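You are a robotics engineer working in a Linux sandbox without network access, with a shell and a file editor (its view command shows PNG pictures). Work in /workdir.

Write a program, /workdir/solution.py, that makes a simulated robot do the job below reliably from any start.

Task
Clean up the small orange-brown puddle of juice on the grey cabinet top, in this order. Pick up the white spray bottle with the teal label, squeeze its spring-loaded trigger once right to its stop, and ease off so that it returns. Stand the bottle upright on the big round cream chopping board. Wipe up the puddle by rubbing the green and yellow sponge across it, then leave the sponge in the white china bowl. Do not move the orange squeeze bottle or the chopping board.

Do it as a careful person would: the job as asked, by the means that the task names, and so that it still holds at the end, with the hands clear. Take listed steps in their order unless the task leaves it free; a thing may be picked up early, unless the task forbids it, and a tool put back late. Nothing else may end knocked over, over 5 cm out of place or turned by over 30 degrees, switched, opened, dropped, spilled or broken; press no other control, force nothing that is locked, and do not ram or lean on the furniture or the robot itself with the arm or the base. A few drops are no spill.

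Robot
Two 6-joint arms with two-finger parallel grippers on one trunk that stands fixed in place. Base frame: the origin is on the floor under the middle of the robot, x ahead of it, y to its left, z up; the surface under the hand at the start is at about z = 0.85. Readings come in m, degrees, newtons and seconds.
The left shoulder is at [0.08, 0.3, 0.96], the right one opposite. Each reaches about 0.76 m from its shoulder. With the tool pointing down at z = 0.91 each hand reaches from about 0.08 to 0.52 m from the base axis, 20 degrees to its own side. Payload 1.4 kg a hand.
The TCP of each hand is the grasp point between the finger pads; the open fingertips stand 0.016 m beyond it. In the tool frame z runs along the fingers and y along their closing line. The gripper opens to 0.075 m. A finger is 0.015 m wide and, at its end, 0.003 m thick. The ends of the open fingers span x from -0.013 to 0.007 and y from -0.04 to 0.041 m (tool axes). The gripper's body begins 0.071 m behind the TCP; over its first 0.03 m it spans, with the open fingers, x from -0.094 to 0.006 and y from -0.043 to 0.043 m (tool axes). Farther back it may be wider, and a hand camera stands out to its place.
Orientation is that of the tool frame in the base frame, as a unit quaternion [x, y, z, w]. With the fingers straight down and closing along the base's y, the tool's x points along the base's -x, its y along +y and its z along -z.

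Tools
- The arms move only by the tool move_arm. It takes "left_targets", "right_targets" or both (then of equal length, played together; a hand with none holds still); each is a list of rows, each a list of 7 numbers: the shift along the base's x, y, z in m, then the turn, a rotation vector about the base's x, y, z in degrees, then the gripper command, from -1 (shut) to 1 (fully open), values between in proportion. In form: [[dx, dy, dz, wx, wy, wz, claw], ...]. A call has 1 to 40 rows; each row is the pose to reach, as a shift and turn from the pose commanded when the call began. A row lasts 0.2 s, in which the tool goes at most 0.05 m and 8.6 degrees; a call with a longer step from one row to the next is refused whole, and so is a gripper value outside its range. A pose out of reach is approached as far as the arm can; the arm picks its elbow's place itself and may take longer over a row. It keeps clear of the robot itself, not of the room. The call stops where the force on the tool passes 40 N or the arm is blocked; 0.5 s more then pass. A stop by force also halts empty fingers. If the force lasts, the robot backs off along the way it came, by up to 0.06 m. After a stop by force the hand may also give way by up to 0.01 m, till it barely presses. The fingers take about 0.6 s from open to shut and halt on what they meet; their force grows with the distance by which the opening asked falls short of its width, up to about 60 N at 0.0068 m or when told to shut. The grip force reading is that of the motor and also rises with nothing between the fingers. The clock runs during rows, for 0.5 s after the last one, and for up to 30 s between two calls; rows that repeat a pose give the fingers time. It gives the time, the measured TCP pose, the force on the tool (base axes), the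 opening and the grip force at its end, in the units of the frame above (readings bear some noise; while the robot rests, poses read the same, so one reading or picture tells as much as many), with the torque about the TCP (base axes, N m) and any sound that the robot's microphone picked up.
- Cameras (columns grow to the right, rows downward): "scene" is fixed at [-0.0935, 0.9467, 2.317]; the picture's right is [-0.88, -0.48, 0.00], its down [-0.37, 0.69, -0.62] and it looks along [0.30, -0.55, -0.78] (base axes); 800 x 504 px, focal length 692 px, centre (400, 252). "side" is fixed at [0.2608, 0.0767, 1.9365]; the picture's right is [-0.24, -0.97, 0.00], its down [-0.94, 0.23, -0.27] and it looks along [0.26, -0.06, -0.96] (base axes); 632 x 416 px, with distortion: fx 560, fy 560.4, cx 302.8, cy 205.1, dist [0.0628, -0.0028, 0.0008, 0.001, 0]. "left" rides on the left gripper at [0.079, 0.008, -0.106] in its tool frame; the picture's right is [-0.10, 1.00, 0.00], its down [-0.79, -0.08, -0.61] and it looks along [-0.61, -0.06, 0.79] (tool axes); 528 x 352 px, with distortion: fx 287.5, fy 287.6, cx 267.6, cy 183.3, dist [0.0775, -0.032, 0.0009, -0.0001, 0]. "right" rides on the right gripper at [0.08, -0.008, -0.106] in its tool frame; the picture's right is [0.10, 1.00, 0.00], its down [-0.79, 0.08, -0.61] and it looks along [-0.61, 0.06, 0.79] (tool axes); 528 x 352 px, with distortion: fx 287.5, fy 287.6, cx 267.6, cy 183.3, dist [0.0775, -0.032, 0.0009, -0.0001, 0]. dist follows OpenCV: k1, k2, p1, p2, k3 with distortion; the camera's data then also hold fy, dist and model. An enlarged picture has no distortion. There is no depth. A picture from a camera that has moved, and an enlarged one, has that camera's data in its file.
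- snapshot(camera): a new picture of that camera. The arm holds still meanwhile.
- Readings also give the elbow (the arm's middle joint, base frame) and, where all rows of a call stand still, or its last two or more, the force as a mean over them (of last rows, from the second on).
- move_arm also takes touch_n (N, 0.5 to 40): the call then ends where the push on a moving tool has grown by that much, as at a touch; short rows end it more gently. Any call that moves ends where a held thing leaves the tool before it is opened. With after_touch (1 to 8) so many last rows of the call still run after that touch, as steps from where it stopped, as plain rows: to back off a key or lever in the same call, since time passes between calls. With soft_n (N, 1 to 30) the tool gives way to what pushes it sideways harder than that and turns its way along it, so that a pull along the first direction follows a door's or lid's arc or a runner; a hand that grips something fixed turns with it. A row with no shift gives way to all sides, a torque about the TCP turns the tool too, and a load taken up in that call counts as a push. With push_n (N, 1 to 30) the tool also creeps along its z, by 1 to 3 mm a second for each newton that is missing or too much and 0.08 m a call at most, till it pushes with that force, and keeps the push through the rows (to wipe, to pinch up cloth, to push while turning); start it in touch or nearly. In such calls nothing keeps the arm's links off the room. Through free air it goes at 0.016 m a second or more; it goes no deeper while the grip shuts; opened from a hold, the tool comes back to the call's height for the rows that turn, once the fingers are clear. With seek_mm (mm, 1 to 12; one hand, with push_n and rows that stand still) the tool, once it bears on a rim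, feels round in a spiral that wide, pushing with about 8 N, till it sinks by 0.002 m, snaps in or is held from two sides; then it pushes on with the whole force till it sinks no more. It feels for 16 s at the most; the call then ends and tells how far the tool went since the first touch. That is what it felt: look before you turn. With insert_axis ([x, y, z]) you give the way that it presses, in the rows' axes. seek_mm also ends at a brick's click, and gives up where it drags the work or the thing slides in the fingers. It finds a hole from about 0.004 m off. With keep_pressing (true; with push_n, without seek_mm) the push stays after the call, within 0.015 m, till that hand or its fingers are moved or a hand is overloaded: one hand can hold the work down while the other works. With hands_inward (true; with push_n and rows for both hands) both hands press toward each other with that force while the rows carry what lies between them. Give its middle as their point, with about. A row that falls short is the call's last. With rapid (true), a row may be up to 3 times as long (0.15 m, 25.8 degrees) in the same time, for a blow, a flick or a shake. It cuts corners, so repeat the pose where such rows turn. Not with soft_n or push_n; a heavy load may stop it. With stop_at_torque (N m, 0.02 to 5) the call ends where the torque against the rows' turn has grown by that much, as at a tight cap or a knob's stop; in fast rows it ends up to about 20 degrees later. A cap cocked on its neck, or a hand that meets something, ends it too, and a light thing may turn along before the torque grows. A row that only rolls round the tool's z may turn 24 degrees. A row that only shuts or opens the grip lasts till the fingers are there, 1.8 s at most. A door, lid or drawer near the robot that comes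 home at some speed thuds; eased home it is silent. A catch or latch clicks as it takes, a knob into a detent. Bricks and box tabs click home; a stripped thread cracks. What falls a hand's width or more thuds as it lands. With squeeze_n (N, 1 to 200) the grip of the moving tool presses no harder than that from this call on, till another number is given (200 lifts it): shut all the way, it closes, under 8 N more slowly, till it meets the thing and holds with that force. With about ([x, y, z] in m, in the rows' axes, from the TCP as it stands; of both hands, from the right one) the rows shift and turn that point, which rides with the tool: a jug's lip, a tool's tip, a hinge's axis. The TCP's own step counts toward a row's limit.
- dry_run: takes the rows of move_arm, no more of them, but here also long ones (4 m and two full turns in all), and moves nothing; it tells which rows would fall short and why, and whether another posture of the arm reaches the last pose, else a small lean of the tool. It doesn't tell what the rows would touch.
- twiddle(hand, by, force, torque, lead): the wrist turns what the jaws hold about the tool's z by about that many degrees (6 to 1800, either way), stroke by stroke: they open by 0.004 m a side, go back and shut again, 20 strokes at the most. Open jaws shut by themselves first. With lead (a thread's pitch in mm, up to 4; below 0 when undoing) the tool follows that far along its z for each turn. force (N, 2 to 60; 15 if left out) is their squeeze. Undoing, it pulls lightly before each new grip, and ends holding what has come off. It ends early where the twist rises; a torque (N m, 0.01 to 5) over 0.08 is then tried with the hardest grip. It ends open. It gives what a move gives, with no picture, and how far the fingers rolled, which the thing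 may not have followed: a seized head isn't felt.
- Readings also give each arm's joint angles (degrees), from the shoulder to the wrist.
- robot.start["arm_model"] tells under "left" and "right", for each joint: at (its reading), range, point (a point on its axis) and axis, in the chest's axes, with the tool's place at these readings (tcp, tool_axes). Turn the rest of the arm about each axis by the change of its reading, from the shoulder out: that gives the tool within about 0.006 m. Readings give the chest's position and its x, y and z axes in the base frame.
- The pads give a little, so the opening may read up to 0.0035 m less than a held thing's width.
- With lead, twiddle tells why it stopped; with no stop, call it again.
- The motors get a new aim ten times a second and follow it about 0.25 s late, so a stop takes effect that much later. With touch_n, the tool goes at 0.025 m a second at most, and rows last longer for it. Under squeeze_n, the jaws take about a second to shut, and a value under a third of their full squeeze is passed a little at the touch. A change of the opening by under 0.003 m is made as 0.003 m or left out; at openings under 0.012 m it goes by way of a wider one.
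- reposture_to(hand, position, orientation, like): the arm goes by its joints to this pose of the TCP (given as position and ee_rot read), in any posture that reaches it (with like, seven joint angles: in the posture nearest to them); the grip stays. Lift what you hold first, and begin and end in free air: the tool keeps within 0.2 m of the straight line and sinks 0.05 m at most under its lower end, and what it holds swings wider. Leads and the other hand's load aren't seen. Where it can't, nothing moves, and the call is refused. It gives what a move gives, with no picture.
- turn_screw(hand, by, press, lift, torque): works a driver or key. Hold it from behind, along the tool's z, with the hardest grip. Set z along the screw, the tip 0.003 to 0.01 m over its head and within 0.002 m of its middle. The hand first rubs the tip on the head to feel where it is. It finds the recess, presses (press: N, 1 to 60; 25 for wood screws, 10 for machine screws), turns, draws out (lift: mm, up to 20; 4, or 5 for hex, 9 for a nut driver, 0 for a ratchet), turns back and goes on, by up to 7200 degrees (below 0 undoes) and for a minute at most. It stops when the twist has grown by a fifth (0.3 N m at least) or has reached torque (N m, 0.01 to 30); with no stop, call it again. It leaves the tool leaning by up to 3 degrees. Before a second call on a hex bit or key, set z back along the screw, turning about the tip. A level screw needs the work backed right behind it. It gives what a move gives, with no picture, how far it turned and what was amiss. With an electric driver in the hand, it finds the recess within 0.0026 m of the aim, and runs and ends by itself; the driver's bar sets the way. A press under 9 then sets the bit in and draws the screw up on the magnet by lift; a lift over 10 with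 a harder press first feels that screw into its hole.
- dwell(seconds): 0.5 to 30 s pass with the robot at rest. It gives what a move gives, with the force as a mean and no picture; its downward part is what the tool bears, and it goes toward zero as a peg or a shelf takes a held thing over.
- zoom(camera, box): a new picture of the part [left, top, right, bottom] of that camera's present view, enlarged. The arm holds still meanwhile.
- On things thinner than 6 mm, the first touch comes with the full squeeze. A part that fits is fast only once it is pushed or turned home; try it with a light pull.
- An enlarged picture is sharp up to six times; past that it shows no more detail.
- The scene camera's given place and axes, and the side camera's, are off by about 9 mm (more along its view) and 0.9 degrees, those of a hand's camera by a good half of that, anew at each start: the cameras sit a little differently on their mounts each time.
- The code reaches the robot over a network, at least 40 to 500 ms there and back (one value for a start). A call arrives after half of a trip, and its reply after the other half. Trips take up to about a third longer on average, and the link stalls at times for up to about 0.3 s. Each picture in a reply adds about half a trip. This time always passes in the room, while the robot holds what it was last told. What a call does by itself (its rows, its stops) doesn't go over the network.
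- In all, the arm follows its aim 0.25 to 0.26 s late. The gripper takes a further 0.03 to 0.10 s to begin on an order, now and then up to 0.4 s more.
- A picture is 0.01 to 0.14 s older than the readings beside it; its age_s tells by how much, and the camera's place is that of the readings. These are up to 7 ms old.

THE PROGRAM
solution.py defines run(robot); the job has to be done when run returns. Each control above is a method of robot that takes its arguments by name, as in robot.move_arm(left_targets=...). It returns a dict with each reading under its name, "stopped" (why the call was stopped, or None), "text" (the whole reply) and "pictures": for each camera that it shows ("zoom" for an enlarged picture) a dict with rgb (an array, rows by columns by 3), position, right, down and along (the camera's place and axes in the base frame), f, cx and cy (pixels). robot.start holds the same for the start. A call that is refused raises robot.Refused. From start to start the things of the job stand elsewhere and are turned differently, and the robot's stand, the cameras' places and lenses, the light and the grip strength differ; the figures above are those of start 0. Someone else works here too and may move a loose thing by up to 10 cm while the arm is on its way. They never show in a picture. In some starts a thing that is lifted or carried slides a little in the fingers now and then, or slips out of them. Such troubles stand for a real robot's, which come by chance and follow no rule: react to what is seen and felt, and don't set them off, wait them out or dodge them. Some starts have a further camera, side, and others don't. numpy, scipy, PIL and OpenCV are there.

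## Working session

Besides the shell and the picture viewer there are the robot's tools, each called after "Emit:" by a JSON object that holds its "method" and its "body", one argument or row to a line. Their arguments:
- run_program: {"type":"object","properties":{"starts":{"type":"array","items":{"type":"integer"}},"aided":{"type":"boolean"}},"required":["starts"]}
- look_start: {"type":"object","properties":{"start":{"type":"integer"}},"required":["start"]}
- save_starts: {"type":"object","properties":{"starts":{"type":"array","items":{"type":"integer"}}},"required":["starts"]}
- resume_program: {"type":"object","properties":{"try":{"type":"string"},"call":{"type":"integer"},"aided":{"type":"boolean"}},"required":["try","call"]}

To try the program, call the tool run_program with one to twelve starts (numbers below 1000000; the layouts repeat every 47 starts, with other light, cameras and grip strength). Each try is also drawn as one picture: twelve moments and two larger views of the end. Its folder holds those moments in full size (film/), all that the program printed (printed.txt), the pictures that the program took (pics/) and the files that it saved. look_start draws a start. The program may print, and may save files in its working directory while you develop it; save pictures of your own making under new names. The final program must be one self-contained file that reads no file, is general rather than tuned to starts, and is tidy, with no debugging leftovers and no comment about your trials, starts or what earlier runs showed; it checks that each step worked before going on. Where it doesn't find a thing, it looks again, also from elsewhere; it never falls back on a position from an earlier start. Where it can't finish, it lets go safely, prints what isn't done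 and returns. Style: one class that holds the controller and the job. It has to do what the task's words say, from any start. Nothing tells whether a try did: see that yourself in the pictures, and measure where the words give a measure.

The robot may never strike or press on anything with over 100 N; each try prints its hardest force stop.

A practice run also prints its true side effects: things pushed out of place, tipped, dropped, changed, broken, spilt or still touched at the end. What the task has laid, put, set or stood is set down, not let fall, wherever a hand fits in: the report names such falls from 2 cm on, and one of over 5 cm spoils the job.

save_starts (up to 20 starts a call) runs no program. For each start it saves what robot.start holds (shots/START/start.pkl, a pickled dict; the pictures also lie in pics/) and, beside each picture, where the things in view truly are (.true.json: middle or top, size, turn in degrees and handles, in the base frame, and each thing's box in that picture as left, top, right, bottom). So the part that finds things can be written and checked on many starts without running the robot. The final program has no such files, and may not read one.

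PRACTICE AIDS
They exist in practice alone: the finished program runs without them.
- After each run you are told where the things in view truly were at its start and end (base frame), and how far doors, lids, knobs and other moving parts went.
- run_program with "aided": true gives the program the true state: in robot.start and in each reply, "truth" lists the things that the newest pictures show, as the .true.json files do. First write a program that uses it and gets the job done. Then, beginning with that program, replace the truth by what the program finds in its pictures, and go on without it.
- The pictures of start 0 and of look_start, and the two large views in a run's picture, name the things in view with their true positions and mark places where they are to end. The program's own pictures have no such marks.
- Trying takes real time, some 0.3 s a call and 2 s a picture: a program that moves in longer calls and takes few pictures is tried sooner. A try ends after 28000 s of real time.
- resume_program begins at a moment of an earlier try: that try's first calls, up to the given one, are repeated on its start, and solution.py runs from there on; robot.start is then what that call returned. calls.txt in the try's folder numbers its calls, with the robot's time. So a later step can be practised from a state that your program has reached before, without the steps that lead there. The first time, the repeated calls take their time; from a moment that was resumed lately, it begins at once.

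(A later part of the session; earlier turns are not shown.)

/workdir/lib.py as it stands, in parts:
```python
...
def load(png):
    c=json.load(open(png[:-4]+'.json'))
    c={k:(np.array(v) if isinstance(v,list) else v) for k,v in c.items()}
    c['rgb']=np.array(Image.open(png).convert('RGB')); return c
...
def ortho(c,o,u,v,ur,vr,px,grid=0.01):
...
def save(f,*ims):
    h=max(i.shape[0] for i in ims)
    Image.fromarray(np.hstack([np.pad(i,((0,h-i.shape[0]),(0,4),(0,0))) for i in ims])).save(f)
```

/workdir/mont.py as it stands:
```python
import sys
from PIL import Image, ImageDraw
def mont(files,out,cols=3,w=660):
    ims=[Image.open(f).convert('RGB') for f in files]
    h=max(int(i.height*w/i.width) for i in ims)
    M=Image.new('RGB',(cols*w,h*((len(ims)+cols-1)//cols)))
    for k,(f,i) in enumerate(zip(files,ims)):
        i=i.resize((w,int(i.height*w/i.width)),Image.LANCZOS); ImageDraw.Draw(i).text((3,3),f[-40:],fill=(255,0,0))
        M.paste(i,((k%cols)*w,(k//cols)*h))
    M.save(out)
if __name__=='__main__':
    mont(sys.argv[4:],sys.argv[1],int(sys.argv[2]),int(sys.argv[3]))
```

```bash
cd /workdir; ls runs/004_start1/pics | grep png | tr '\n' ' '; grep -v '^ *\[\|^ *\.\.\.\|^$' runs/004_start1/printed.txt | cut -c1-420 | grep -v '^left\|^chest p' | head -60; python3 mont.py v/a.png 3 660 runs/004_start1/pics/*zoom.png
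```

```text
000_left.png 000_right.png 000_scene.png 000_side.png 004_zoom.png 005_zoom.png 007_zoom.png 011_zoom.png 015_zoom.png 016_zoom.png 017_zoom.png 019_zoom.png 020_right.png time_s: 2.4
right_position: [0.398, -0.2964, 0.8846]
right_ee_rot: [-0.006, 1.0, 0.003, 0.002]
right_ft_force: [-0.6, -0.1, -0.1]
right_ft_torque: [-0.02, 0.03, -0.01]
right_grip_width: 0.075
right_gripper_force: 0.2
right_joint angles: [0.4, 26.8, 0.0, 93.2, 59.7, 89.6, -0.3]
right_elbow: [0.1989, -0.299, 1.1961]
chest axes: [[1.0, 0.0, 0.0], [0.0, 1.0, 0.0], [0.0, 0.0, 1.0]] [] ['stopped', 'text', 'time_s', 'left_position', 'left_ee_rot', 'left_ft_force', 'left_ft_torque', 'left_grip_width', 'left_gripper_force', 'left_joint angles', 'left_elbow', 'right_position', 'right_ee_rot', 'right_ft_force', 'right_ft_torque', 'right_grip_width', 'right_gripper_force', 'right_joint angles', 'right_elbow', "left joints allow a turn abo
time_s: 5.4
right_position: [0.3745, -0.1098, 0.9994]
right_ee_rot: [-0.007, 1.0, 0.01, 0.003]
right_ft_force: [-4.7, -3.2, -2.8]
right_ft_torque: [0.08, -0.02, 0.06]
right_grip_width: 0.075
right_gripper_force: 0.1
right_joint angles: [27.7, 31.0, 0.0, 60.4, 87.7, 89.1, 26.9]
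right_elbow: [0.1979, -0.2269, 1.186]
right hand out of reach, approached as far as the arm can: row 10 (row 10: joint 4 at its end (1 is at the shoulder); short by 0.026 m and 0.0 degrees)
right joints allow a turn about the tool's z of: [90.0, -20.0]
chest axes: [[1.0, 0.0, 0.0], [0.0, 1.0, 0.0], [0.0, 0.0, 1.0]] [] ['stopped', 'text', 'time_s', 'left_position', 'left_ee_rot', 'left_ft_force', 'left_ft_torque', 'left_grip_width', 'left_gripper_force', 'left_joint angles', 'left_elbow', 'right_position', 'right_ee_rot', 'right_ft_force', 'right_ft_torque', 'right_grip_width', 'right_gripper_force', 'right_joint angles', 'right_elbow', 'right hand out of reach, app
time_s: 10.1
right_position: [0.374, -0.1085, 0.9931]
right_ee_rot: [0.635, 0.772, -0.001, 0.001]
right_ft_force: [5.4, 2.8, 1.2]
right_ft_torque: [0.03, 0.06, 0.03]
right_grip_width: 0.075
right_gripper_force: 0.0
right_joint angles: [24.7, 18.5, 0.0, 80.1, 81.4, 90.1, 103.6]
right_elbow: [0.1541, -0.257, 1.2102]
right joints allow a turn about the tool's z of: [10.0, -230.0]
chest axes: [[1.0, 0.0, 0.0], [0.0, 1.0, 0.0], [0.0, 0.0, 1.0]] [] ['stopped', 'text', 'time_s', 'left_position', 'left_ee_rot', 'left_ft_force', 'left_ft_torque', 'left_grip_width', 'left_gripper_force', 'left_joint angles', 'left_elbow', 'right_position', 'right_ee_rot', 'right_ft_force', 'right_ft_torque', 'right_grip_width', 'right_gripper_force', 'right_joint angles', 'right_elbow', "right joints allow a turn ab
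time_s: 16.1
right_position: [0.3755, -0.1113, 0.9929]
right_ee_rot: [-0.706, 0.708, 0.004, -0.007]
right_ft_force: [6.7, 4.2, 3.6]
right_ft_torque: [-0.03, 0.04, -0.07]
right_grip_width: 0.075
right_gripper_force: 0.2
right_joint angles: [36.3, 28.7, 0.0, 65.6, 86.5, 89.7, -53.7]
right_elbow: [0.1778, -0.213, 1.1922]
right joints allow a turn about the tool's z of: [30.0, -60.0]
chest axes: [[1.0, 0.0, 0.0], [0.0, 1.0, 0.0], [0.0, 0.0, 1.0]] [] ['stopped', 'text', 'time_s', 'left_position', 'left_ee_rot', 'left_ft_force', 'left_ft_torque', 'left_grip_width', 'left_gripper_force', 'left_joint angles', 'left_elbow', 'right_position', 'right_ee_rot', 'right_ft_force', 'right_ft_torque', 'right_grip_width', 'right_gripper_force', 'right_joint angles', 'right_elbow', "right joints allow a turn ab
time_s: 20.2
right_position: [0.3734, -0.1083, 0.9924]
right_ee_rot: [-0.011, 1.0, 0.004, -0.002]
right_ft_force: [7.4, 4.1, 2.3]
right_ft_torque: [-0.01, 0.01, 0.05]
right_grip_width: 0.075
right_gripper_force: 0.2
right_joint angles: [28.1, 31.6, 0.0, 61.3, 87.2, 89.6, 26.9]
right_elbow: [0.2001, -0.2249, 1.185]
right joints allow a turn about the tool's z of: [90.0, -150.0]
chest axes: [[1.0, 0.0, 0.0], [0.0, 1.0, 0.0], [0.0, 0.0, 1.0]] [] ['stopped', 'text', 'time_s', 'left_position', 'left_ee_rot', 'left_ft_force', 'left_ft_torque', 'left_grip_width', 'left_gripper_force', 'left_joint angles', 'left_elbow', 'right_position', 'right_ee_rot', 'right_ft_force', 'right_ft_torque', 'right_grip_width', 'right_gripper_force', 'right_joint angles', 'right_elbow', "right joints allow a turn ab
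time_s: 23.9
right_position: [0.5225, -0.1075, 1.0501]
right_ee_rot: [-0.005, 0.702, 0.006, 0.712]
right_ft_force: [0.3, 0.6, 3.8]
right_ft_torque: [-0.02, 0.1, 0.0]
```

View /workdir/v/a.png

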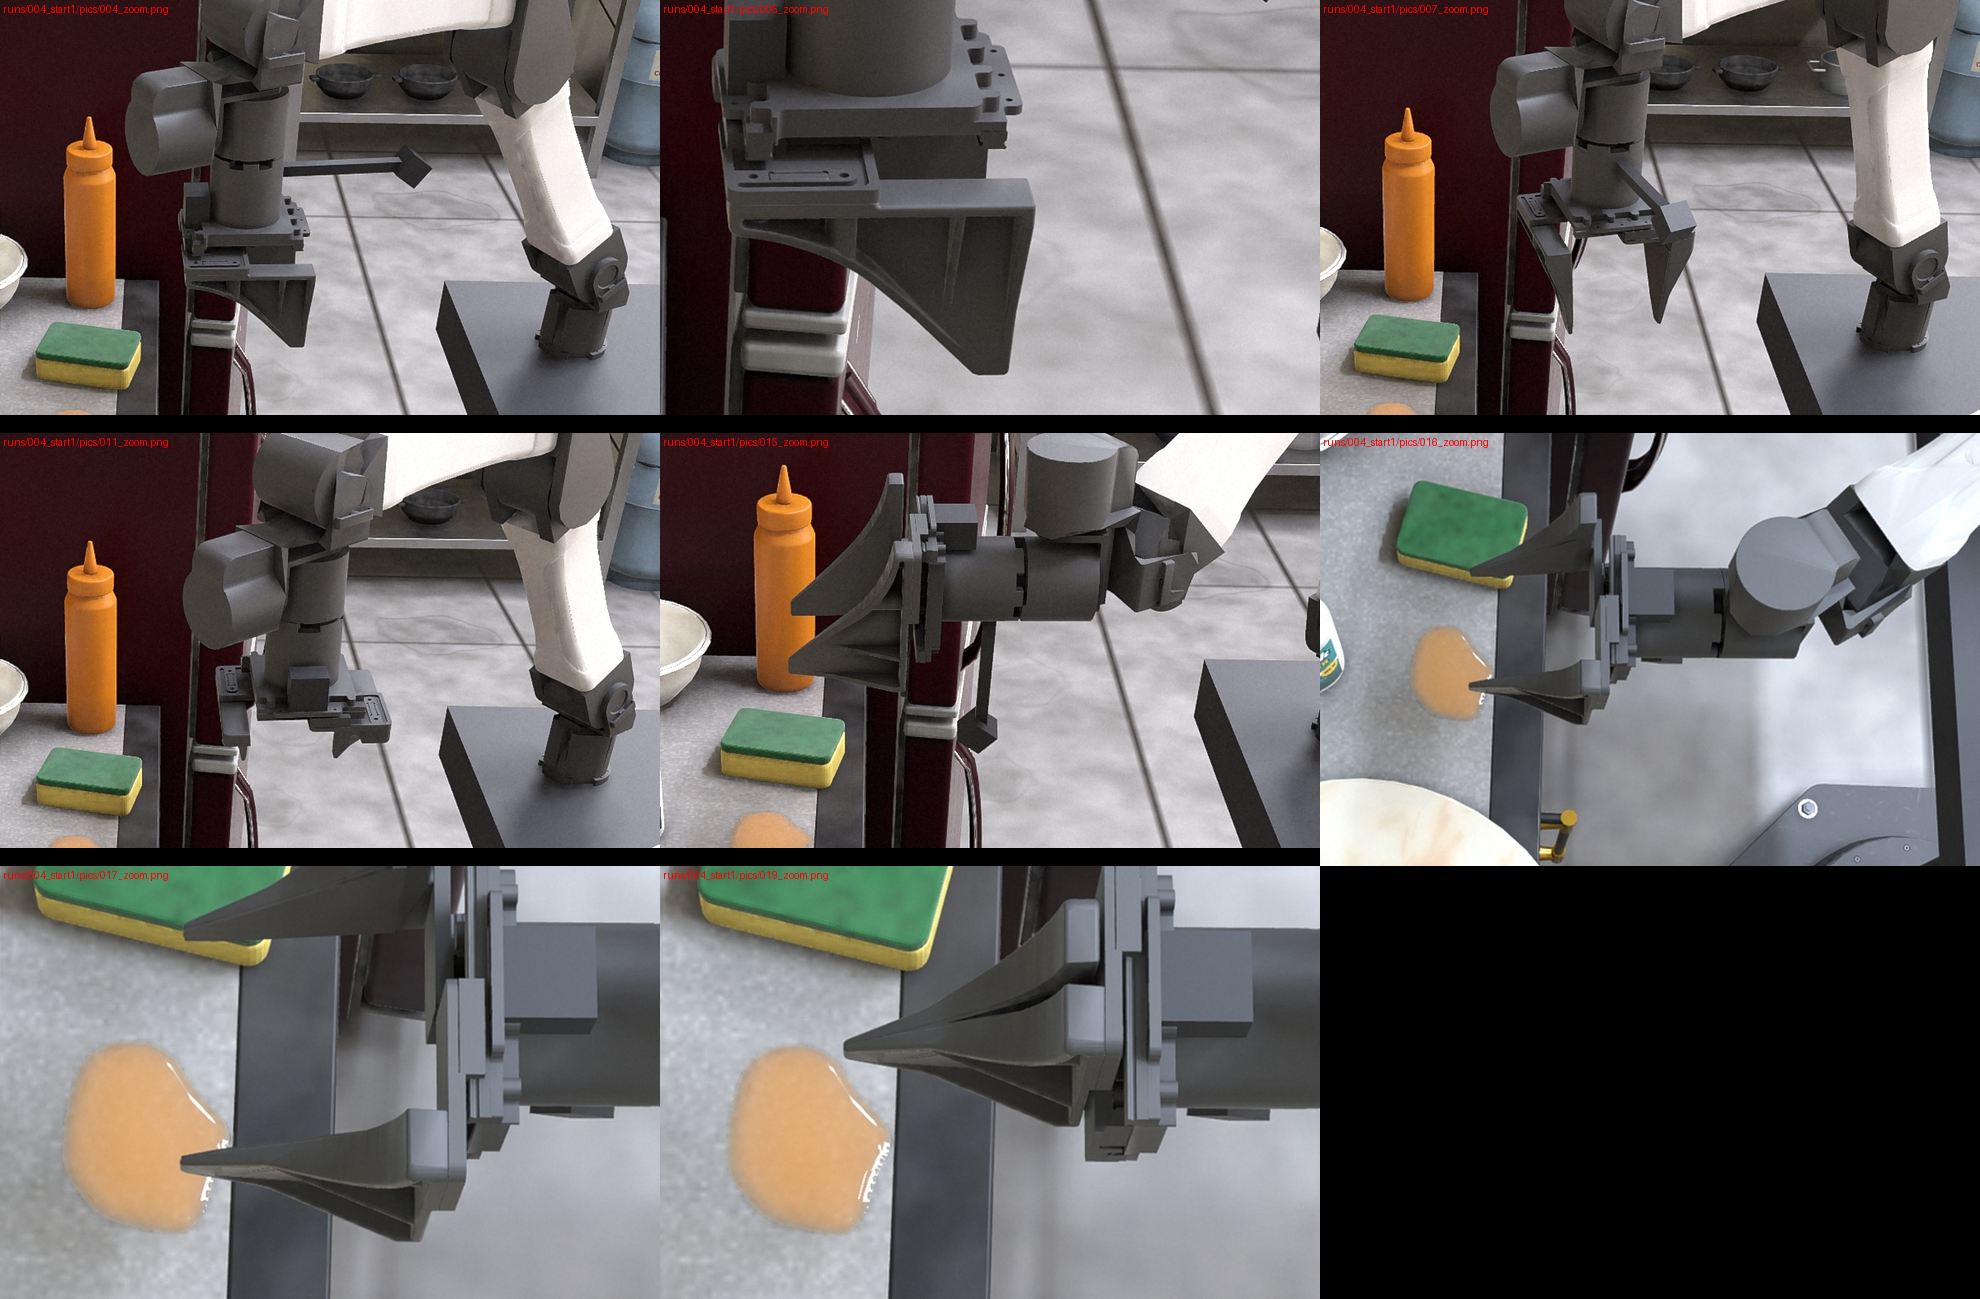

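```bash
cd /workdir; cat > t1.py <<'E'
from lib import *
p=np.array([0.3745, -0.1098, 0.9994])
i1=ortho(load('runs/004_start1/pics/005_zoom.png'),p+[0,0.04,0],[1,0,0],[0,0,1],(-0.03,0.13),(-0.03,0.13),0.00025)
i2=ortho(load('runs/004_start1/pics/004_zoom.png'),p+[0,0.0,0],[1,0,0],[0,0,1],(-0.12,0.18),(-0.04,0.28),0.0005,0.02)
p=np.array([0.5225, -0.1075, 1.0501])
i3=ortho(load('runs/004_start1/pics/016_zoom.png'),p,[0,1,0],[-1,0,0],(-0.09,0.09),(-0.04,0.15),0.0003)
save('v/a.png',i1,i2,i3)
E
python3 t1.py; grep -A12 'time_s: 2[3-9]' runs/004_start1/printed.txt | cut -c1-150 | head -5;  grep 'right_grip' runs/004_start1/printed.txt | cut -c1-40 | tail -8; cat runs/004_start1/calls.txt | tr '\n' ';'
```

```text
time_s: 23.9
left_position: [0.2976, 0.4017, 0.915]
left_ee_rot: [-0.001, 1.0, 0.005, -0.004]
left_ft_force: [1.8, -0.6, 0.6]
left_ft_torque: [0.05, -0.01, 0.03]
right_gripper_force: 0.2
chest axes: [[1.0, 0.0, 0.0], [0.0, 1.0,
right_grip_width: 0.075
right_gripper_force: 0.0
chest axes: [[1.0, 0.0, 0.0], [0.0, 1.0,
right_grip_width: 0.0
right_gripper_force: 38.5
chest axes: [[1.0, 0.0, 0.0], [0.0, 1.0,
1 2.4 s move_arm;2 5.4 s move_arm;3 5.8 s zoom;4 6.6 s zoom;5 10.1 s move_arm;6 10.6 s zoom;7 16.1 s move_arm;8 16.6 s zoom;9 20.2 s move_arm;10 23.9 s move_arm;11 24.4 s zoom;12 25.1 s zoom;13 25.8 s zoom;14 27.7 s move_arm;15 28.1 s zoom;16 28.8 s snapshot;17 29.7 s dry_run;
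```

View /workdir/v/a.png

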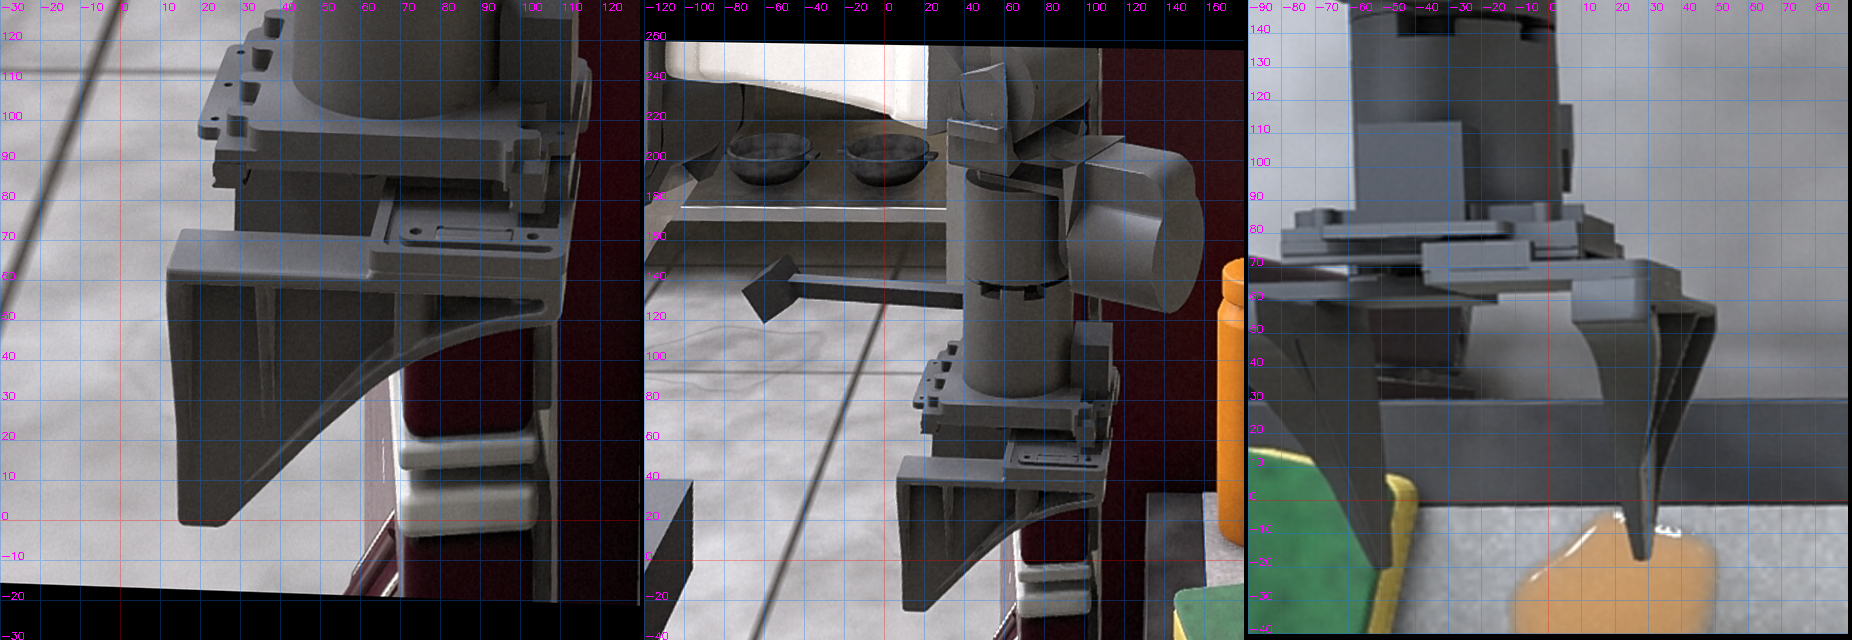

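```bash
cd /workdir; cat > t1.py <<'E'
from lib import *
ims=[]
for s,c in ((5,'side'),(14,'side'),(14,'scene'),(19,'scene')):
    ims.append(ortho(load(f'shots/{s}/pics/000_{c}.png'),[0,0,0.85],[1,0,0],[0,1,0],(0.25,1.0),(-0.7,0.7),0.0016,0.1))
save('v/a.png',*ims)
import glob
for s in range(30):
    th={}
    for f in glob.glob(f'shots/{s}/pics/*.true.json'):
        for t in json.load(open(f))['things']: th[t['name']]=t
    c=np.array(th['sponge']['corners'])[:,:2]; e=c[1]-c[0]; e2=c[2]-c[1]
    if np.hypot(*e2)>np.hypot(*e): e=e2
    e/=np.hypot(*e); e*=np.sign(e[0]); d=np.array(th['chilli squeeze bottle']['centre'][:2])-c.mean(0)
    print(s,'sponge yaw',round(np.degrees(np.arctan2(e[1],e[0]))),'chilli along/across',round(d@e,3),round(e[0]*d[1]-e[1]*d[0],3),end=' | ' if s%2==0 else '\n')
E
python3 t1.py
```

```text
0 sponge yaw -52 chilli along/across 0.106 -0.069 | 1 sponge yaw -12 chilli along/across 0.037 -0.14
2 sponge yaw 63 chilli along/across -0.106 -0.05 | 3 sponge yaw -85 chilli along/across 0.103 -0.02
4 sponge yaw -24 chilli along/across 0.054 -0.084 | 5 sponge yaw -55 chilli along/across 0.096 -0.105
6 sponge yaw -46 chilli along/across 0.074 -0.076 | 7 sponge yaw 42 chilli along/across -0.06 -0.105
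8 sponge yaw -45 chilli along/across 0.042 -0.111 | 9 sponge yaw -87 chilli along/across 0.092 -0.026
10 sponge yaw -6 chilli along/across 0.003 -0.141 | 11 sponge yaw 57 chilli along/across -0.062 -0.124
12 sponge yaw 62 chilli along/across -0.136 -0.0 | 13 sponge yaw -4 chilli along/across 0.006 -0.152
14 sponge yaw -7 chilli along/across 0.01 -0.081 | 15 sponge yaw 1 chilli along/across -0.059 -0.087
16 sponge yaw 42 chilli along/across -0.053 -0.114 | 17 sponge yaw 77 chilli along/across -0.154 -0.013
18 sponge yaw 0 chilli along/across 0.0 0.0 | 19 sponge yaw 11 chilli along/across -0.027 -0.094
20 sponge yaw -11 chilli along/across -0.004 -0.112 | 21 sponge yaw -42 chilli along/across 0.109 -0.085
22 sponge yaw -82 chilli along/across 0.112 -0.032 | 23 sponge yaw -1 chilli along/across 0.131 -0.068
24 sponge yaw 27 chilli along/across -0.075 -0.103 | 25 sponge yaw -10 chilli along/across 0.001 -0.094
26 sponge yaw 74 chilli along/across -0.109 -0.045 | 27 sponge yaw -31 chilli along/across 0.065 -0.094
28 sponge yaw 38 chilli along/across -0.102 -0.064 | 29 sponge yaw 12 chilli along/across 0.011 -0.136
```

View /workdir/v/a.png

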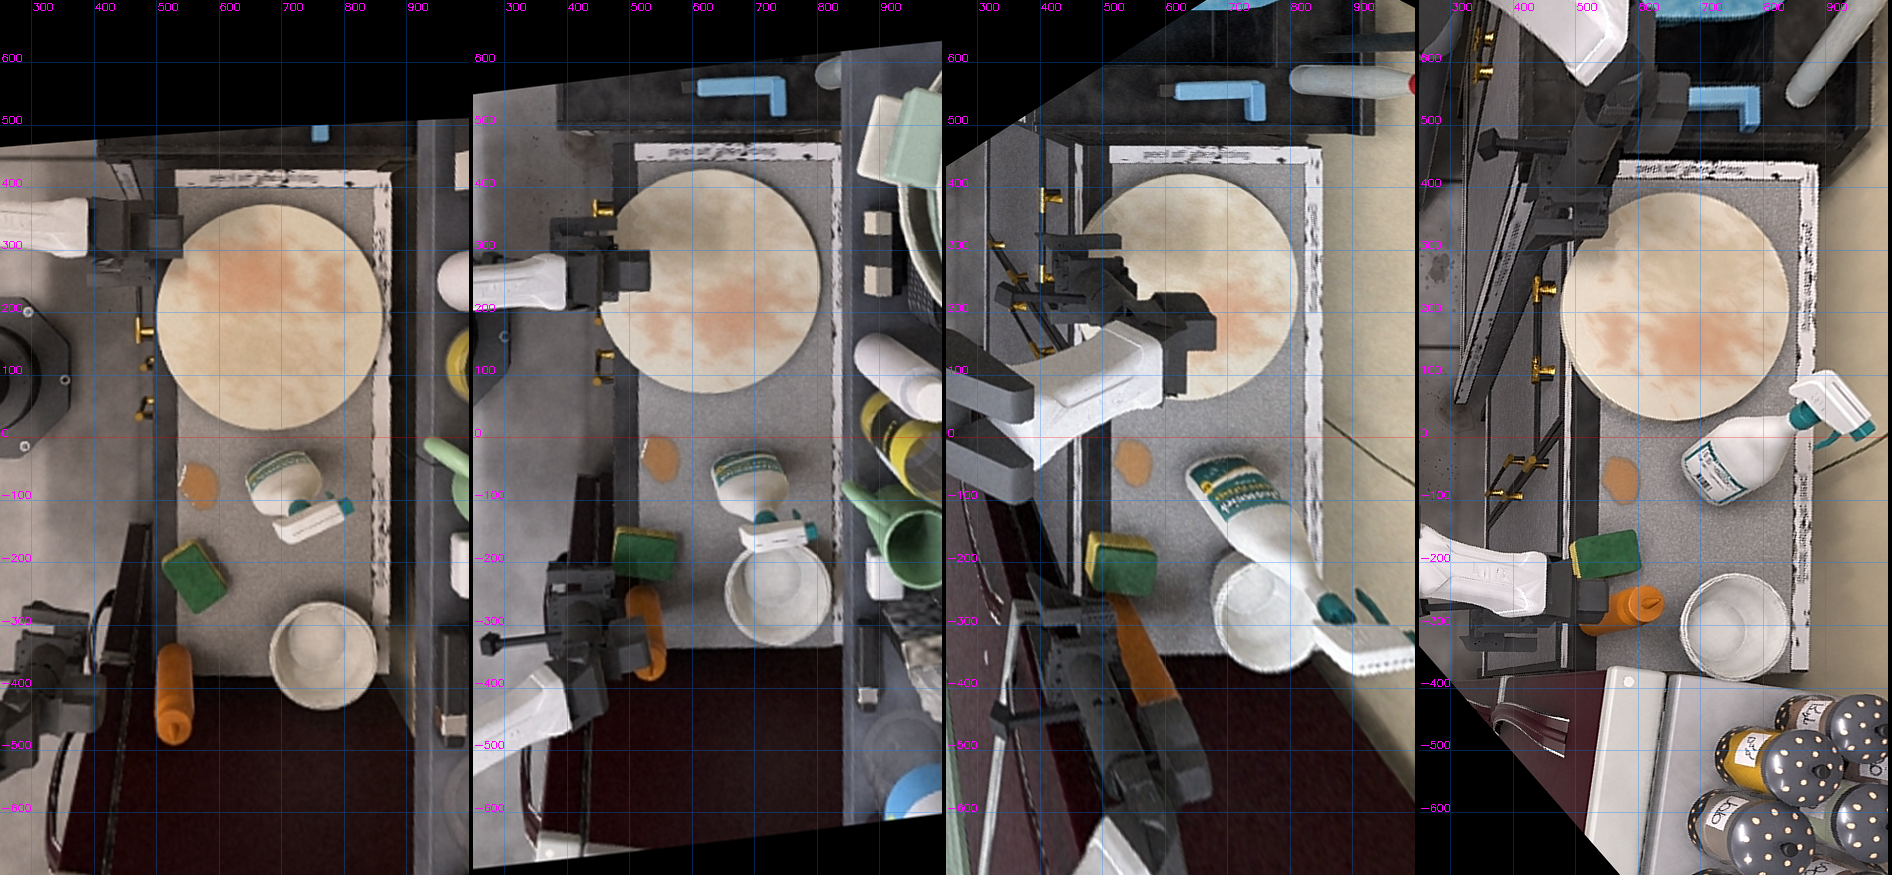

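```bash
cd /workdir; cat > core0.py <<'E'
import numpy as np, json
from scipy.spatial.transform import Rotation as Rot
TOP=0.85
def frame(h,p,r=0.0):
    return Rot.from_euler('ZYZ',[h,90+p,r],degrees=True).as_matrix()
def dirv(h): return np.array([np.cos(np.radians(h)),np.sin(np.radians(h)),0])
L1,L2,L3,BEND=0.264,0.2523,0.074,np.radians(13.77)
OFF=np.array([0.044,0,0.1663])
BASE={'left':np.array([0.06,0.3,0.96]),'right':np.array([0.06,-0.3,0.96])}
def fk(hand,q):
    psi,a,e,w,y,r=q; th=a+e+w
    rad=0.02+L1*np.sin(a)+L2*np.sin(a+e-BEND)+L3*np.sin(th); z=L1*np.cos(a)+L2*np.cos(a+e-BEND)+L3*np.cos(th)
    R=Rot.from_euler('ZYX',[psi,th,y]).as_matrix()@Rot.from_euler('Z',r).as_matrix()
    return BASE[hand]+[rad*np.cos(psi),rad*np.sin(psi),z]+R@OFF,R
def ik(hand,p,R):
    W=p-R@OFF-BASE[hand]; psi=np.arctan2(W[1],W[0]); M=Rot.from_euler('Z',-psi).as_matrix()@R
    th=np.arctan2(M[0,2],M[2,2])%(2*np.pi); y=-np.arcsin(M[1,2]); r=np.arctan2(M[1,0],M[1,1])
    u=np.hypot(*W[:2])-0.02-L3*np.sin(th); v=W[2]-L3*np.cos(th)
    k=np.arccos((u*u+v*v-L1*L1-L2*L2)/(2*L1*L2)); a=np.arctan2(u,v)-np.arctan2(L2*np.sin(k),L1+L2*np.cos(k))
    return np.array([psi,a,k+BEND,th-a-k-BEND,y,r])
def proj(c,p):
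    d=np.asarray(p)-c['position']
    return np.array([c['cx']+c['f']*d@c['right']/(d@c['along']),c['cy']+c['f']*d@c['down']/(d@c['along'])]), d@c['along']
class C:
    def __init__(s,robot):
        s.r=robot; s.now=robot.start; s.claw={h:2*s.now[h+'_grip_width']/0.075-1 if s.now[h+'_gripper_force']<3 else -1 for h in BASE}; s.aim={h:s.pose(h) for h in BASE}; s.T={}; s.tr(robot.start)
        s.f=open('log.txt','w'); s.rec=[]; s.cams={}
    def log(s,*a): print(*a,file=s.f,flush=True)
    def tr(s,o):
        for t in o.get('truth',[]): s.T[t['name']]=t
    def pose(s,h): return np.array(s.now[h+'_position']),Rot.from_quat(s.now[h+'_ee_rot']).as_matrix()
    def follow(s,h,poses,**kw):
        for i in range(0,len(poses),40):
            p0,R0=s.aim[h]; ch=poses[i:i+40]
            rows=[[*map(float,p-p0),*map(float,Rot.from_matrix(R@R0.T).as_rotvec(degrees=True)),float(np.clip(s.claw[h],-1,1))] for p,R in ch]
            o=s.r.move_arm(**{h+'_targets':rows},**kw); s.now=o; s.tr(o)
            ex=[l for l in o['text'].split('\n') if not l.startswith(('left_','right_','chest','time_s')) and 'allow a turn' not in l]
            p,R=s.pose(h)
            s.log(o['time_s'],h,p,'err',np.round((p-ch[-1][0])*1000,1),np.round(Rot.from_matrix(R@ch[-1][1].T).as_rotvec(degrees=True),1),'F',o[h+'_ft_force'],'w',o[h+'_grip_width'],o[h+'_gripper_force'],o['stopped'] or '',ex or '')
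            if o['stopped'] or any('out of reach' in l for l in ex):
                s.aim[h]=s.pose(h); return False
            s.aim[h]=ch[-1]
        return True
    def line(s,h,p,R=None,step=0.02,turn=6,hold=0,**kw):
        p0,R0=s.aim[h]; R=R0 if R is None else R; p=np.array(p,float)
        w=Rot.from_matrix(R@R0.T).as_rotvec(); n=int(max(1,np.ceil(np.linalg.norm(p-p0)/step),np.ceil(np.degrees(np.linalg.norm(w))/turn)))
        P=[(p0+(p-p0)*k/n,Rot.from_rotvec(w*k/n).as_matrix()@R0) for k in range(1,n+1)]
        return s.follow(h,P+[P[-1]]*hold,**kw)
    def shift(s,h,d,**kw): return s.line(h,s.aim[h][0]+d,**kw)
    def joint(s,h,p,R):
        q0,q1=ik(h,*s.aim[h]),ik(h,np.array(p),R); s.log('q',np.round(np.degrees(q1)))
        n=int(np.ceil(np.degrees(np.abs(q1-q0)).sum()/7))+1
        return s.follow(h,[fk(h,q0+(q1-q0)*k/n) for k in range(1,n+1)])
    def grip(s,h,w,**kw):
        s.claw[h]=2*w/0.075-1; return s.follow(h,[s.aim[h]]*2,**kw)
    def keep(s,o,cam):
        s.tr(o); s.rec.append(dict(cam=cam,truth=dict(s.T),now={k:v for k,v in s.now.items() if k.startswith(('left_','right_'))})); json.dump(s.rec,open('rec.json','w'))
    def snap(s,cam):
        o=s.r.snapshot(camera=cam); s.keep(o,cam); return o['pictures'][cam]
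    def zoom(s,cam,p,r):
        if cam not in s.cams: s.cams[cam]=s.r.start['pictures'].get(cam) or s.snap(cam)
        c=s.cams[cam]
        u,d=proj(c,p); h=r*c['f']/d; H,W=c['rgb'].shape[:2]
        o=s.r.zoom(camera=cam,box=[max(0,int(u[0]-h)),max(0,int(u[1]-h)),min(W,int(u[0]+h)),min(H,int(u[1]+h))]); s.keep(o,cam+'zoom')
    def bottle(s):
        b,t=s.T['spray bottle'],s.T['spray bottle trigger']
        y=np.array(t['axis']); y/=np.linalg.norm(y); d=np.array(t['pivot'])-b['centre']
        B=Rot.align_vectors([y,d/np.linalg.norm(d)],[[0,1,0],np.array([0.0328,0,0.113])/np.hypot(0.0328,0.113)])[0].as_matrix()
        o=np.array(b['centre'])-B@[0.003,0,0.135]
        s.log('bottle',np.round(o,4),np.round(Rot.from_matrix(B).as_euler('ZYX',degrees=True),1),'tilt',b['tilt'],'trigger',t['now'])
        return o,B
E
cat > exp.py <<'E'
def run(robot):
    c=C(robot); o,B=c.bottle(); h=np.degrees(np.arctan2(B[1,0],B[0,0]))
    c.shift('left',[-0.05,0,0.05]); c.joint('left',[0.42,0.3,1.15],frame(0,10))
    c.shift('right',[-0.05,0.03,0.05])
    R=frame(h,15); g=o+[0,0,0.253]
    c.joint('right',g-0.2*dirv(h),R); c.snap('right')
    c.line('right',g-0.1*dirv(h),R); c.snap('right')
    c.line('right',g,R,step=0.01); c.snap('right'); c.zoom('scene',g,0.1); c.zoom('side',g,0.1)
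    c.grip('right',0); c.snap('right'); c.zoom('scene',g,0.1); c.bottle()
    c.shift('right',[0,0,0.05],step=0.01); c.zoom('scene',g-[0,0,0.05],0.17); c.bottle()
    c.line('right',[0.58,0.0,g[2]+0.06],frame(55,15),step=0.012,turn=3); c.zoom('scene',[0.58,0,1.05],0.17); o,B=c.bottle()
    h=np.degrees(np.arctan2(B[1,0],B[0,0])); t=o+B@[0.014,0.005,0.207]; R=frame(h-90,-10)
    c.joint('left',t-0.12*R[:,2],R); c.snap('left')
    c.line('left',t-0.05*R[:,2],R); c.snap('left'); c.zoom('scene',t,0.1); c.zoom('side',t,0.1); c.snap('right'); c.bottle()
E
cat core0.py exp.py > solution.py
```

```text
(no output)
```

Emit:
{"method": "run_program", "body": {
  "starts": [1],
  "aided": true
}}

```text
start 1: the program ran to its end; ended at 44 s after 25 calls; force stops 0; side effects: corner spray is still touched; bench sponge was laid on the spill, not wiped over it; corner spray was dragged, not carried; picture: runs/005_start1/film.png
truly, at the start (base frame, m): spray bottle middle [0.698, -0.126, 0.985], turned -163.0 degrees; spray bottle trigger middle [0.734, -0.116, 1.075], turned to -0.0 degrees (shut 0.0, open 20.0); chopping board middle [0.62, 0.137, 0.858], turned -179.0 degrees; sponge middle [0.555, -0.243, 0.866]; china bowl middle [0.71, -0.367, 0.878], turned -3.0 degrees; chilli squeeze bottle middle [0.561, -0.388, 0.955], turned 110.0 degrees; cabinet drawer middle [0.599, 0.183, 0.688], slid to 0.0 (shut 0.0, open 0.26); freezer door middle [0.387, -0.715, 1.005], turned to 0.0 degrees (shut 0.0, open 110.0); tall cabinet door middle [0.494, -0.221, 0.466], turned to 0.0 degrees (shut 0.0, open 88.0)
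truly, at the end (base frame, m): spray bottle middle [0.616, -0.061, 0.989], turned -132.0 degrees; spray bottle trigger middle [0.642, -0.02, 1.073], turned to -0.0 degrees (shut 0.0, open 20.0); chopping board middle [0.619, 0.141, 0.858], turned -180.0 degrees; sponge middle [0.555, -0.243, 0.866]; china bowl middle [0.71, -0.367, 0.878], turned -3.0 degrees; chilli squeeze bottle middle [0.561, -0.388, 0.955], turned 110.0 degrees; carrier bag middle [0.896, 0.08, 1.236], turned -90.0 degrees; carrier bag middle [0.906, 0.153, 1.229], turned -77.0 degrees; bag clip middle [0.711, -0.1, 1.473], turned -90.0 degrees; pill box middle [0.728, -0.016, 1.475], turned -90.0 degrees; small grater middle [0.75, -0.053, 1.5], turned -80.0 degrees; cabinet drawer middle [0.599, 0.183, 0.688], slid to 0.0 (shut 0.0, open 0.26); mug middle [0.725, 0.046, 1.503], turned 145.0 degrees; crumpled bag middle [0.786, -0.104, 1.507], turned -90.0 degrees
truly, parts that move: spray bottle trigger turns from 0 (shut) to 20 (open) degrees: -0 at the start, -0 to -0 on the way, -0 at the end; cabinet drawer slides from 0 (shut) to 260 (open) mm: 0 at the start, 0 to 0 on the way, 0 at the end; freezer door turns from 0 (shut) to 110 (open) degrees: 0 at the start, 0 to 0 on the way, 0 at the end; tall cabinet door turns from 0 (shut) to 88 (open) degrees: 0 at the start, 0 to 0 on the way, 0 at the end; sink tap knob turns from 0 (shut) to 120 (open) degrees: 0 at the start, 0 to 0 on the way, 0 at the end
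```

```bash
cd /workdir; d=runs/005_start1; ls $d; cat $d/log.txt | cut -c1-260; python3 mont.py v/a.png 4 490 $(ls $d/pics/*.png | grep -v /000)
```

```text
calls.txt
film
film.png
log.txt
pics
printed.txt
rec.json
solution.py
bottle [ 0.6946 -0.1267  0.85  ] [16.8  0.2  0.1] tilt 0 trigger -0.0
1.7 left [0.3469 0.3032 0.9341] err [ 1.6  0.3 -2.5] [ 0.  -0.   0.1] F [1.2, -0.1, -0.2] w 0.075 0.0  
q [  0. -31. 124.   7.  -0.   0.]
6.7 left [0.4196 0.301  1.149 ] err [-0.4  1.  -1. ] [0.  0.6 0.2] F [4.5, 3.0, 3.3] w 0.075 0.1  
8.4 right [ 0.3507 -0.2674  0.9324] err [ 2.7 -0.6 -2.2] [0.1 0.  0.1] F [5.3, 0.1, -0.9] w 0.075 0.0  
q [ 14.  -8. 114.  -2.  -3.  -1.]
13.2 right [ 0.5054 -0.1871  1.0992] err [ 2.3 -2.7 -3.8] [ 0.1  1.  -0.8] F [1.1, -0.1, -0.5] w 0.075 0.1  
15.8 right [ 0.5967 -0.1568  1.106 ] err [-2.1 -1.3  3. ] [ 0.1 -0.5 -0. ] F [-6.3, -1.8, -3.0] w 0.075 0.0  
19.6 right [ 0.6931 -0.1297  1.1083] err [-1.5 -3.   5.3] [ 0.2 -0.5  0.3] F [-8.6, -3.0, -3.4] w 0.075 0.0  
23.3 right [ 0.6916 -0.1249  1.1077] err [-3.   1.8  4.7] [ 0.9 -0.3  0.4] F [-4.2, -1.6, 0.6] w 0.0239 50.2  
bottle [ 0.6975 -0.1289  0.85  ] [18.1 -0.4 -0.6] tilt 1 trigger -0.0
26.9 right [ 0.6937 -0.1252  1.1128] err [ -0.9   1.5 -40.2] [-0.8  5.7  0.4] F [-6.6, -1.5, -8.5] w 0.0239 49.8  
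bottle [ 0.6742 -0.1359  0.8539] [18.5  5.5 -0.4] tilt 6 trigger -0.0
31.5 right [ 0.6123 -0.0405  1.1136] err [ 32.3 -40.5 -49.4] [-7.9  1.5 -8.2] F [3.2, -3.1, -5.5] w 0.0239 49.8  
bottle [ 0.6138 -0.0845  0.8559] [47.2  7.  -5.2] tilt 9 trigger -0.0
q [-22.  22. 124. -66.  20.  -4.]
38.4 left [0.5369 0.0427 1.0424] err [0.7 2.2 4.9] [ 0.  -0.5  0.5] F [-0.1, 0.5, 3.1] w 0.075 0.1  
40.9 left [ 0.5848 -0.0059  1.055 ] err [-1.9  0.5  5.3] [-0.3 -0.2 -0.2] F [-5.9, 4.3, 0.5] w 0.075 0.0  
bottle [ 0.6115 -0.0839  0.856 ] [47.6  7.2 -5.2] tilt 9 trigger -0.0
```

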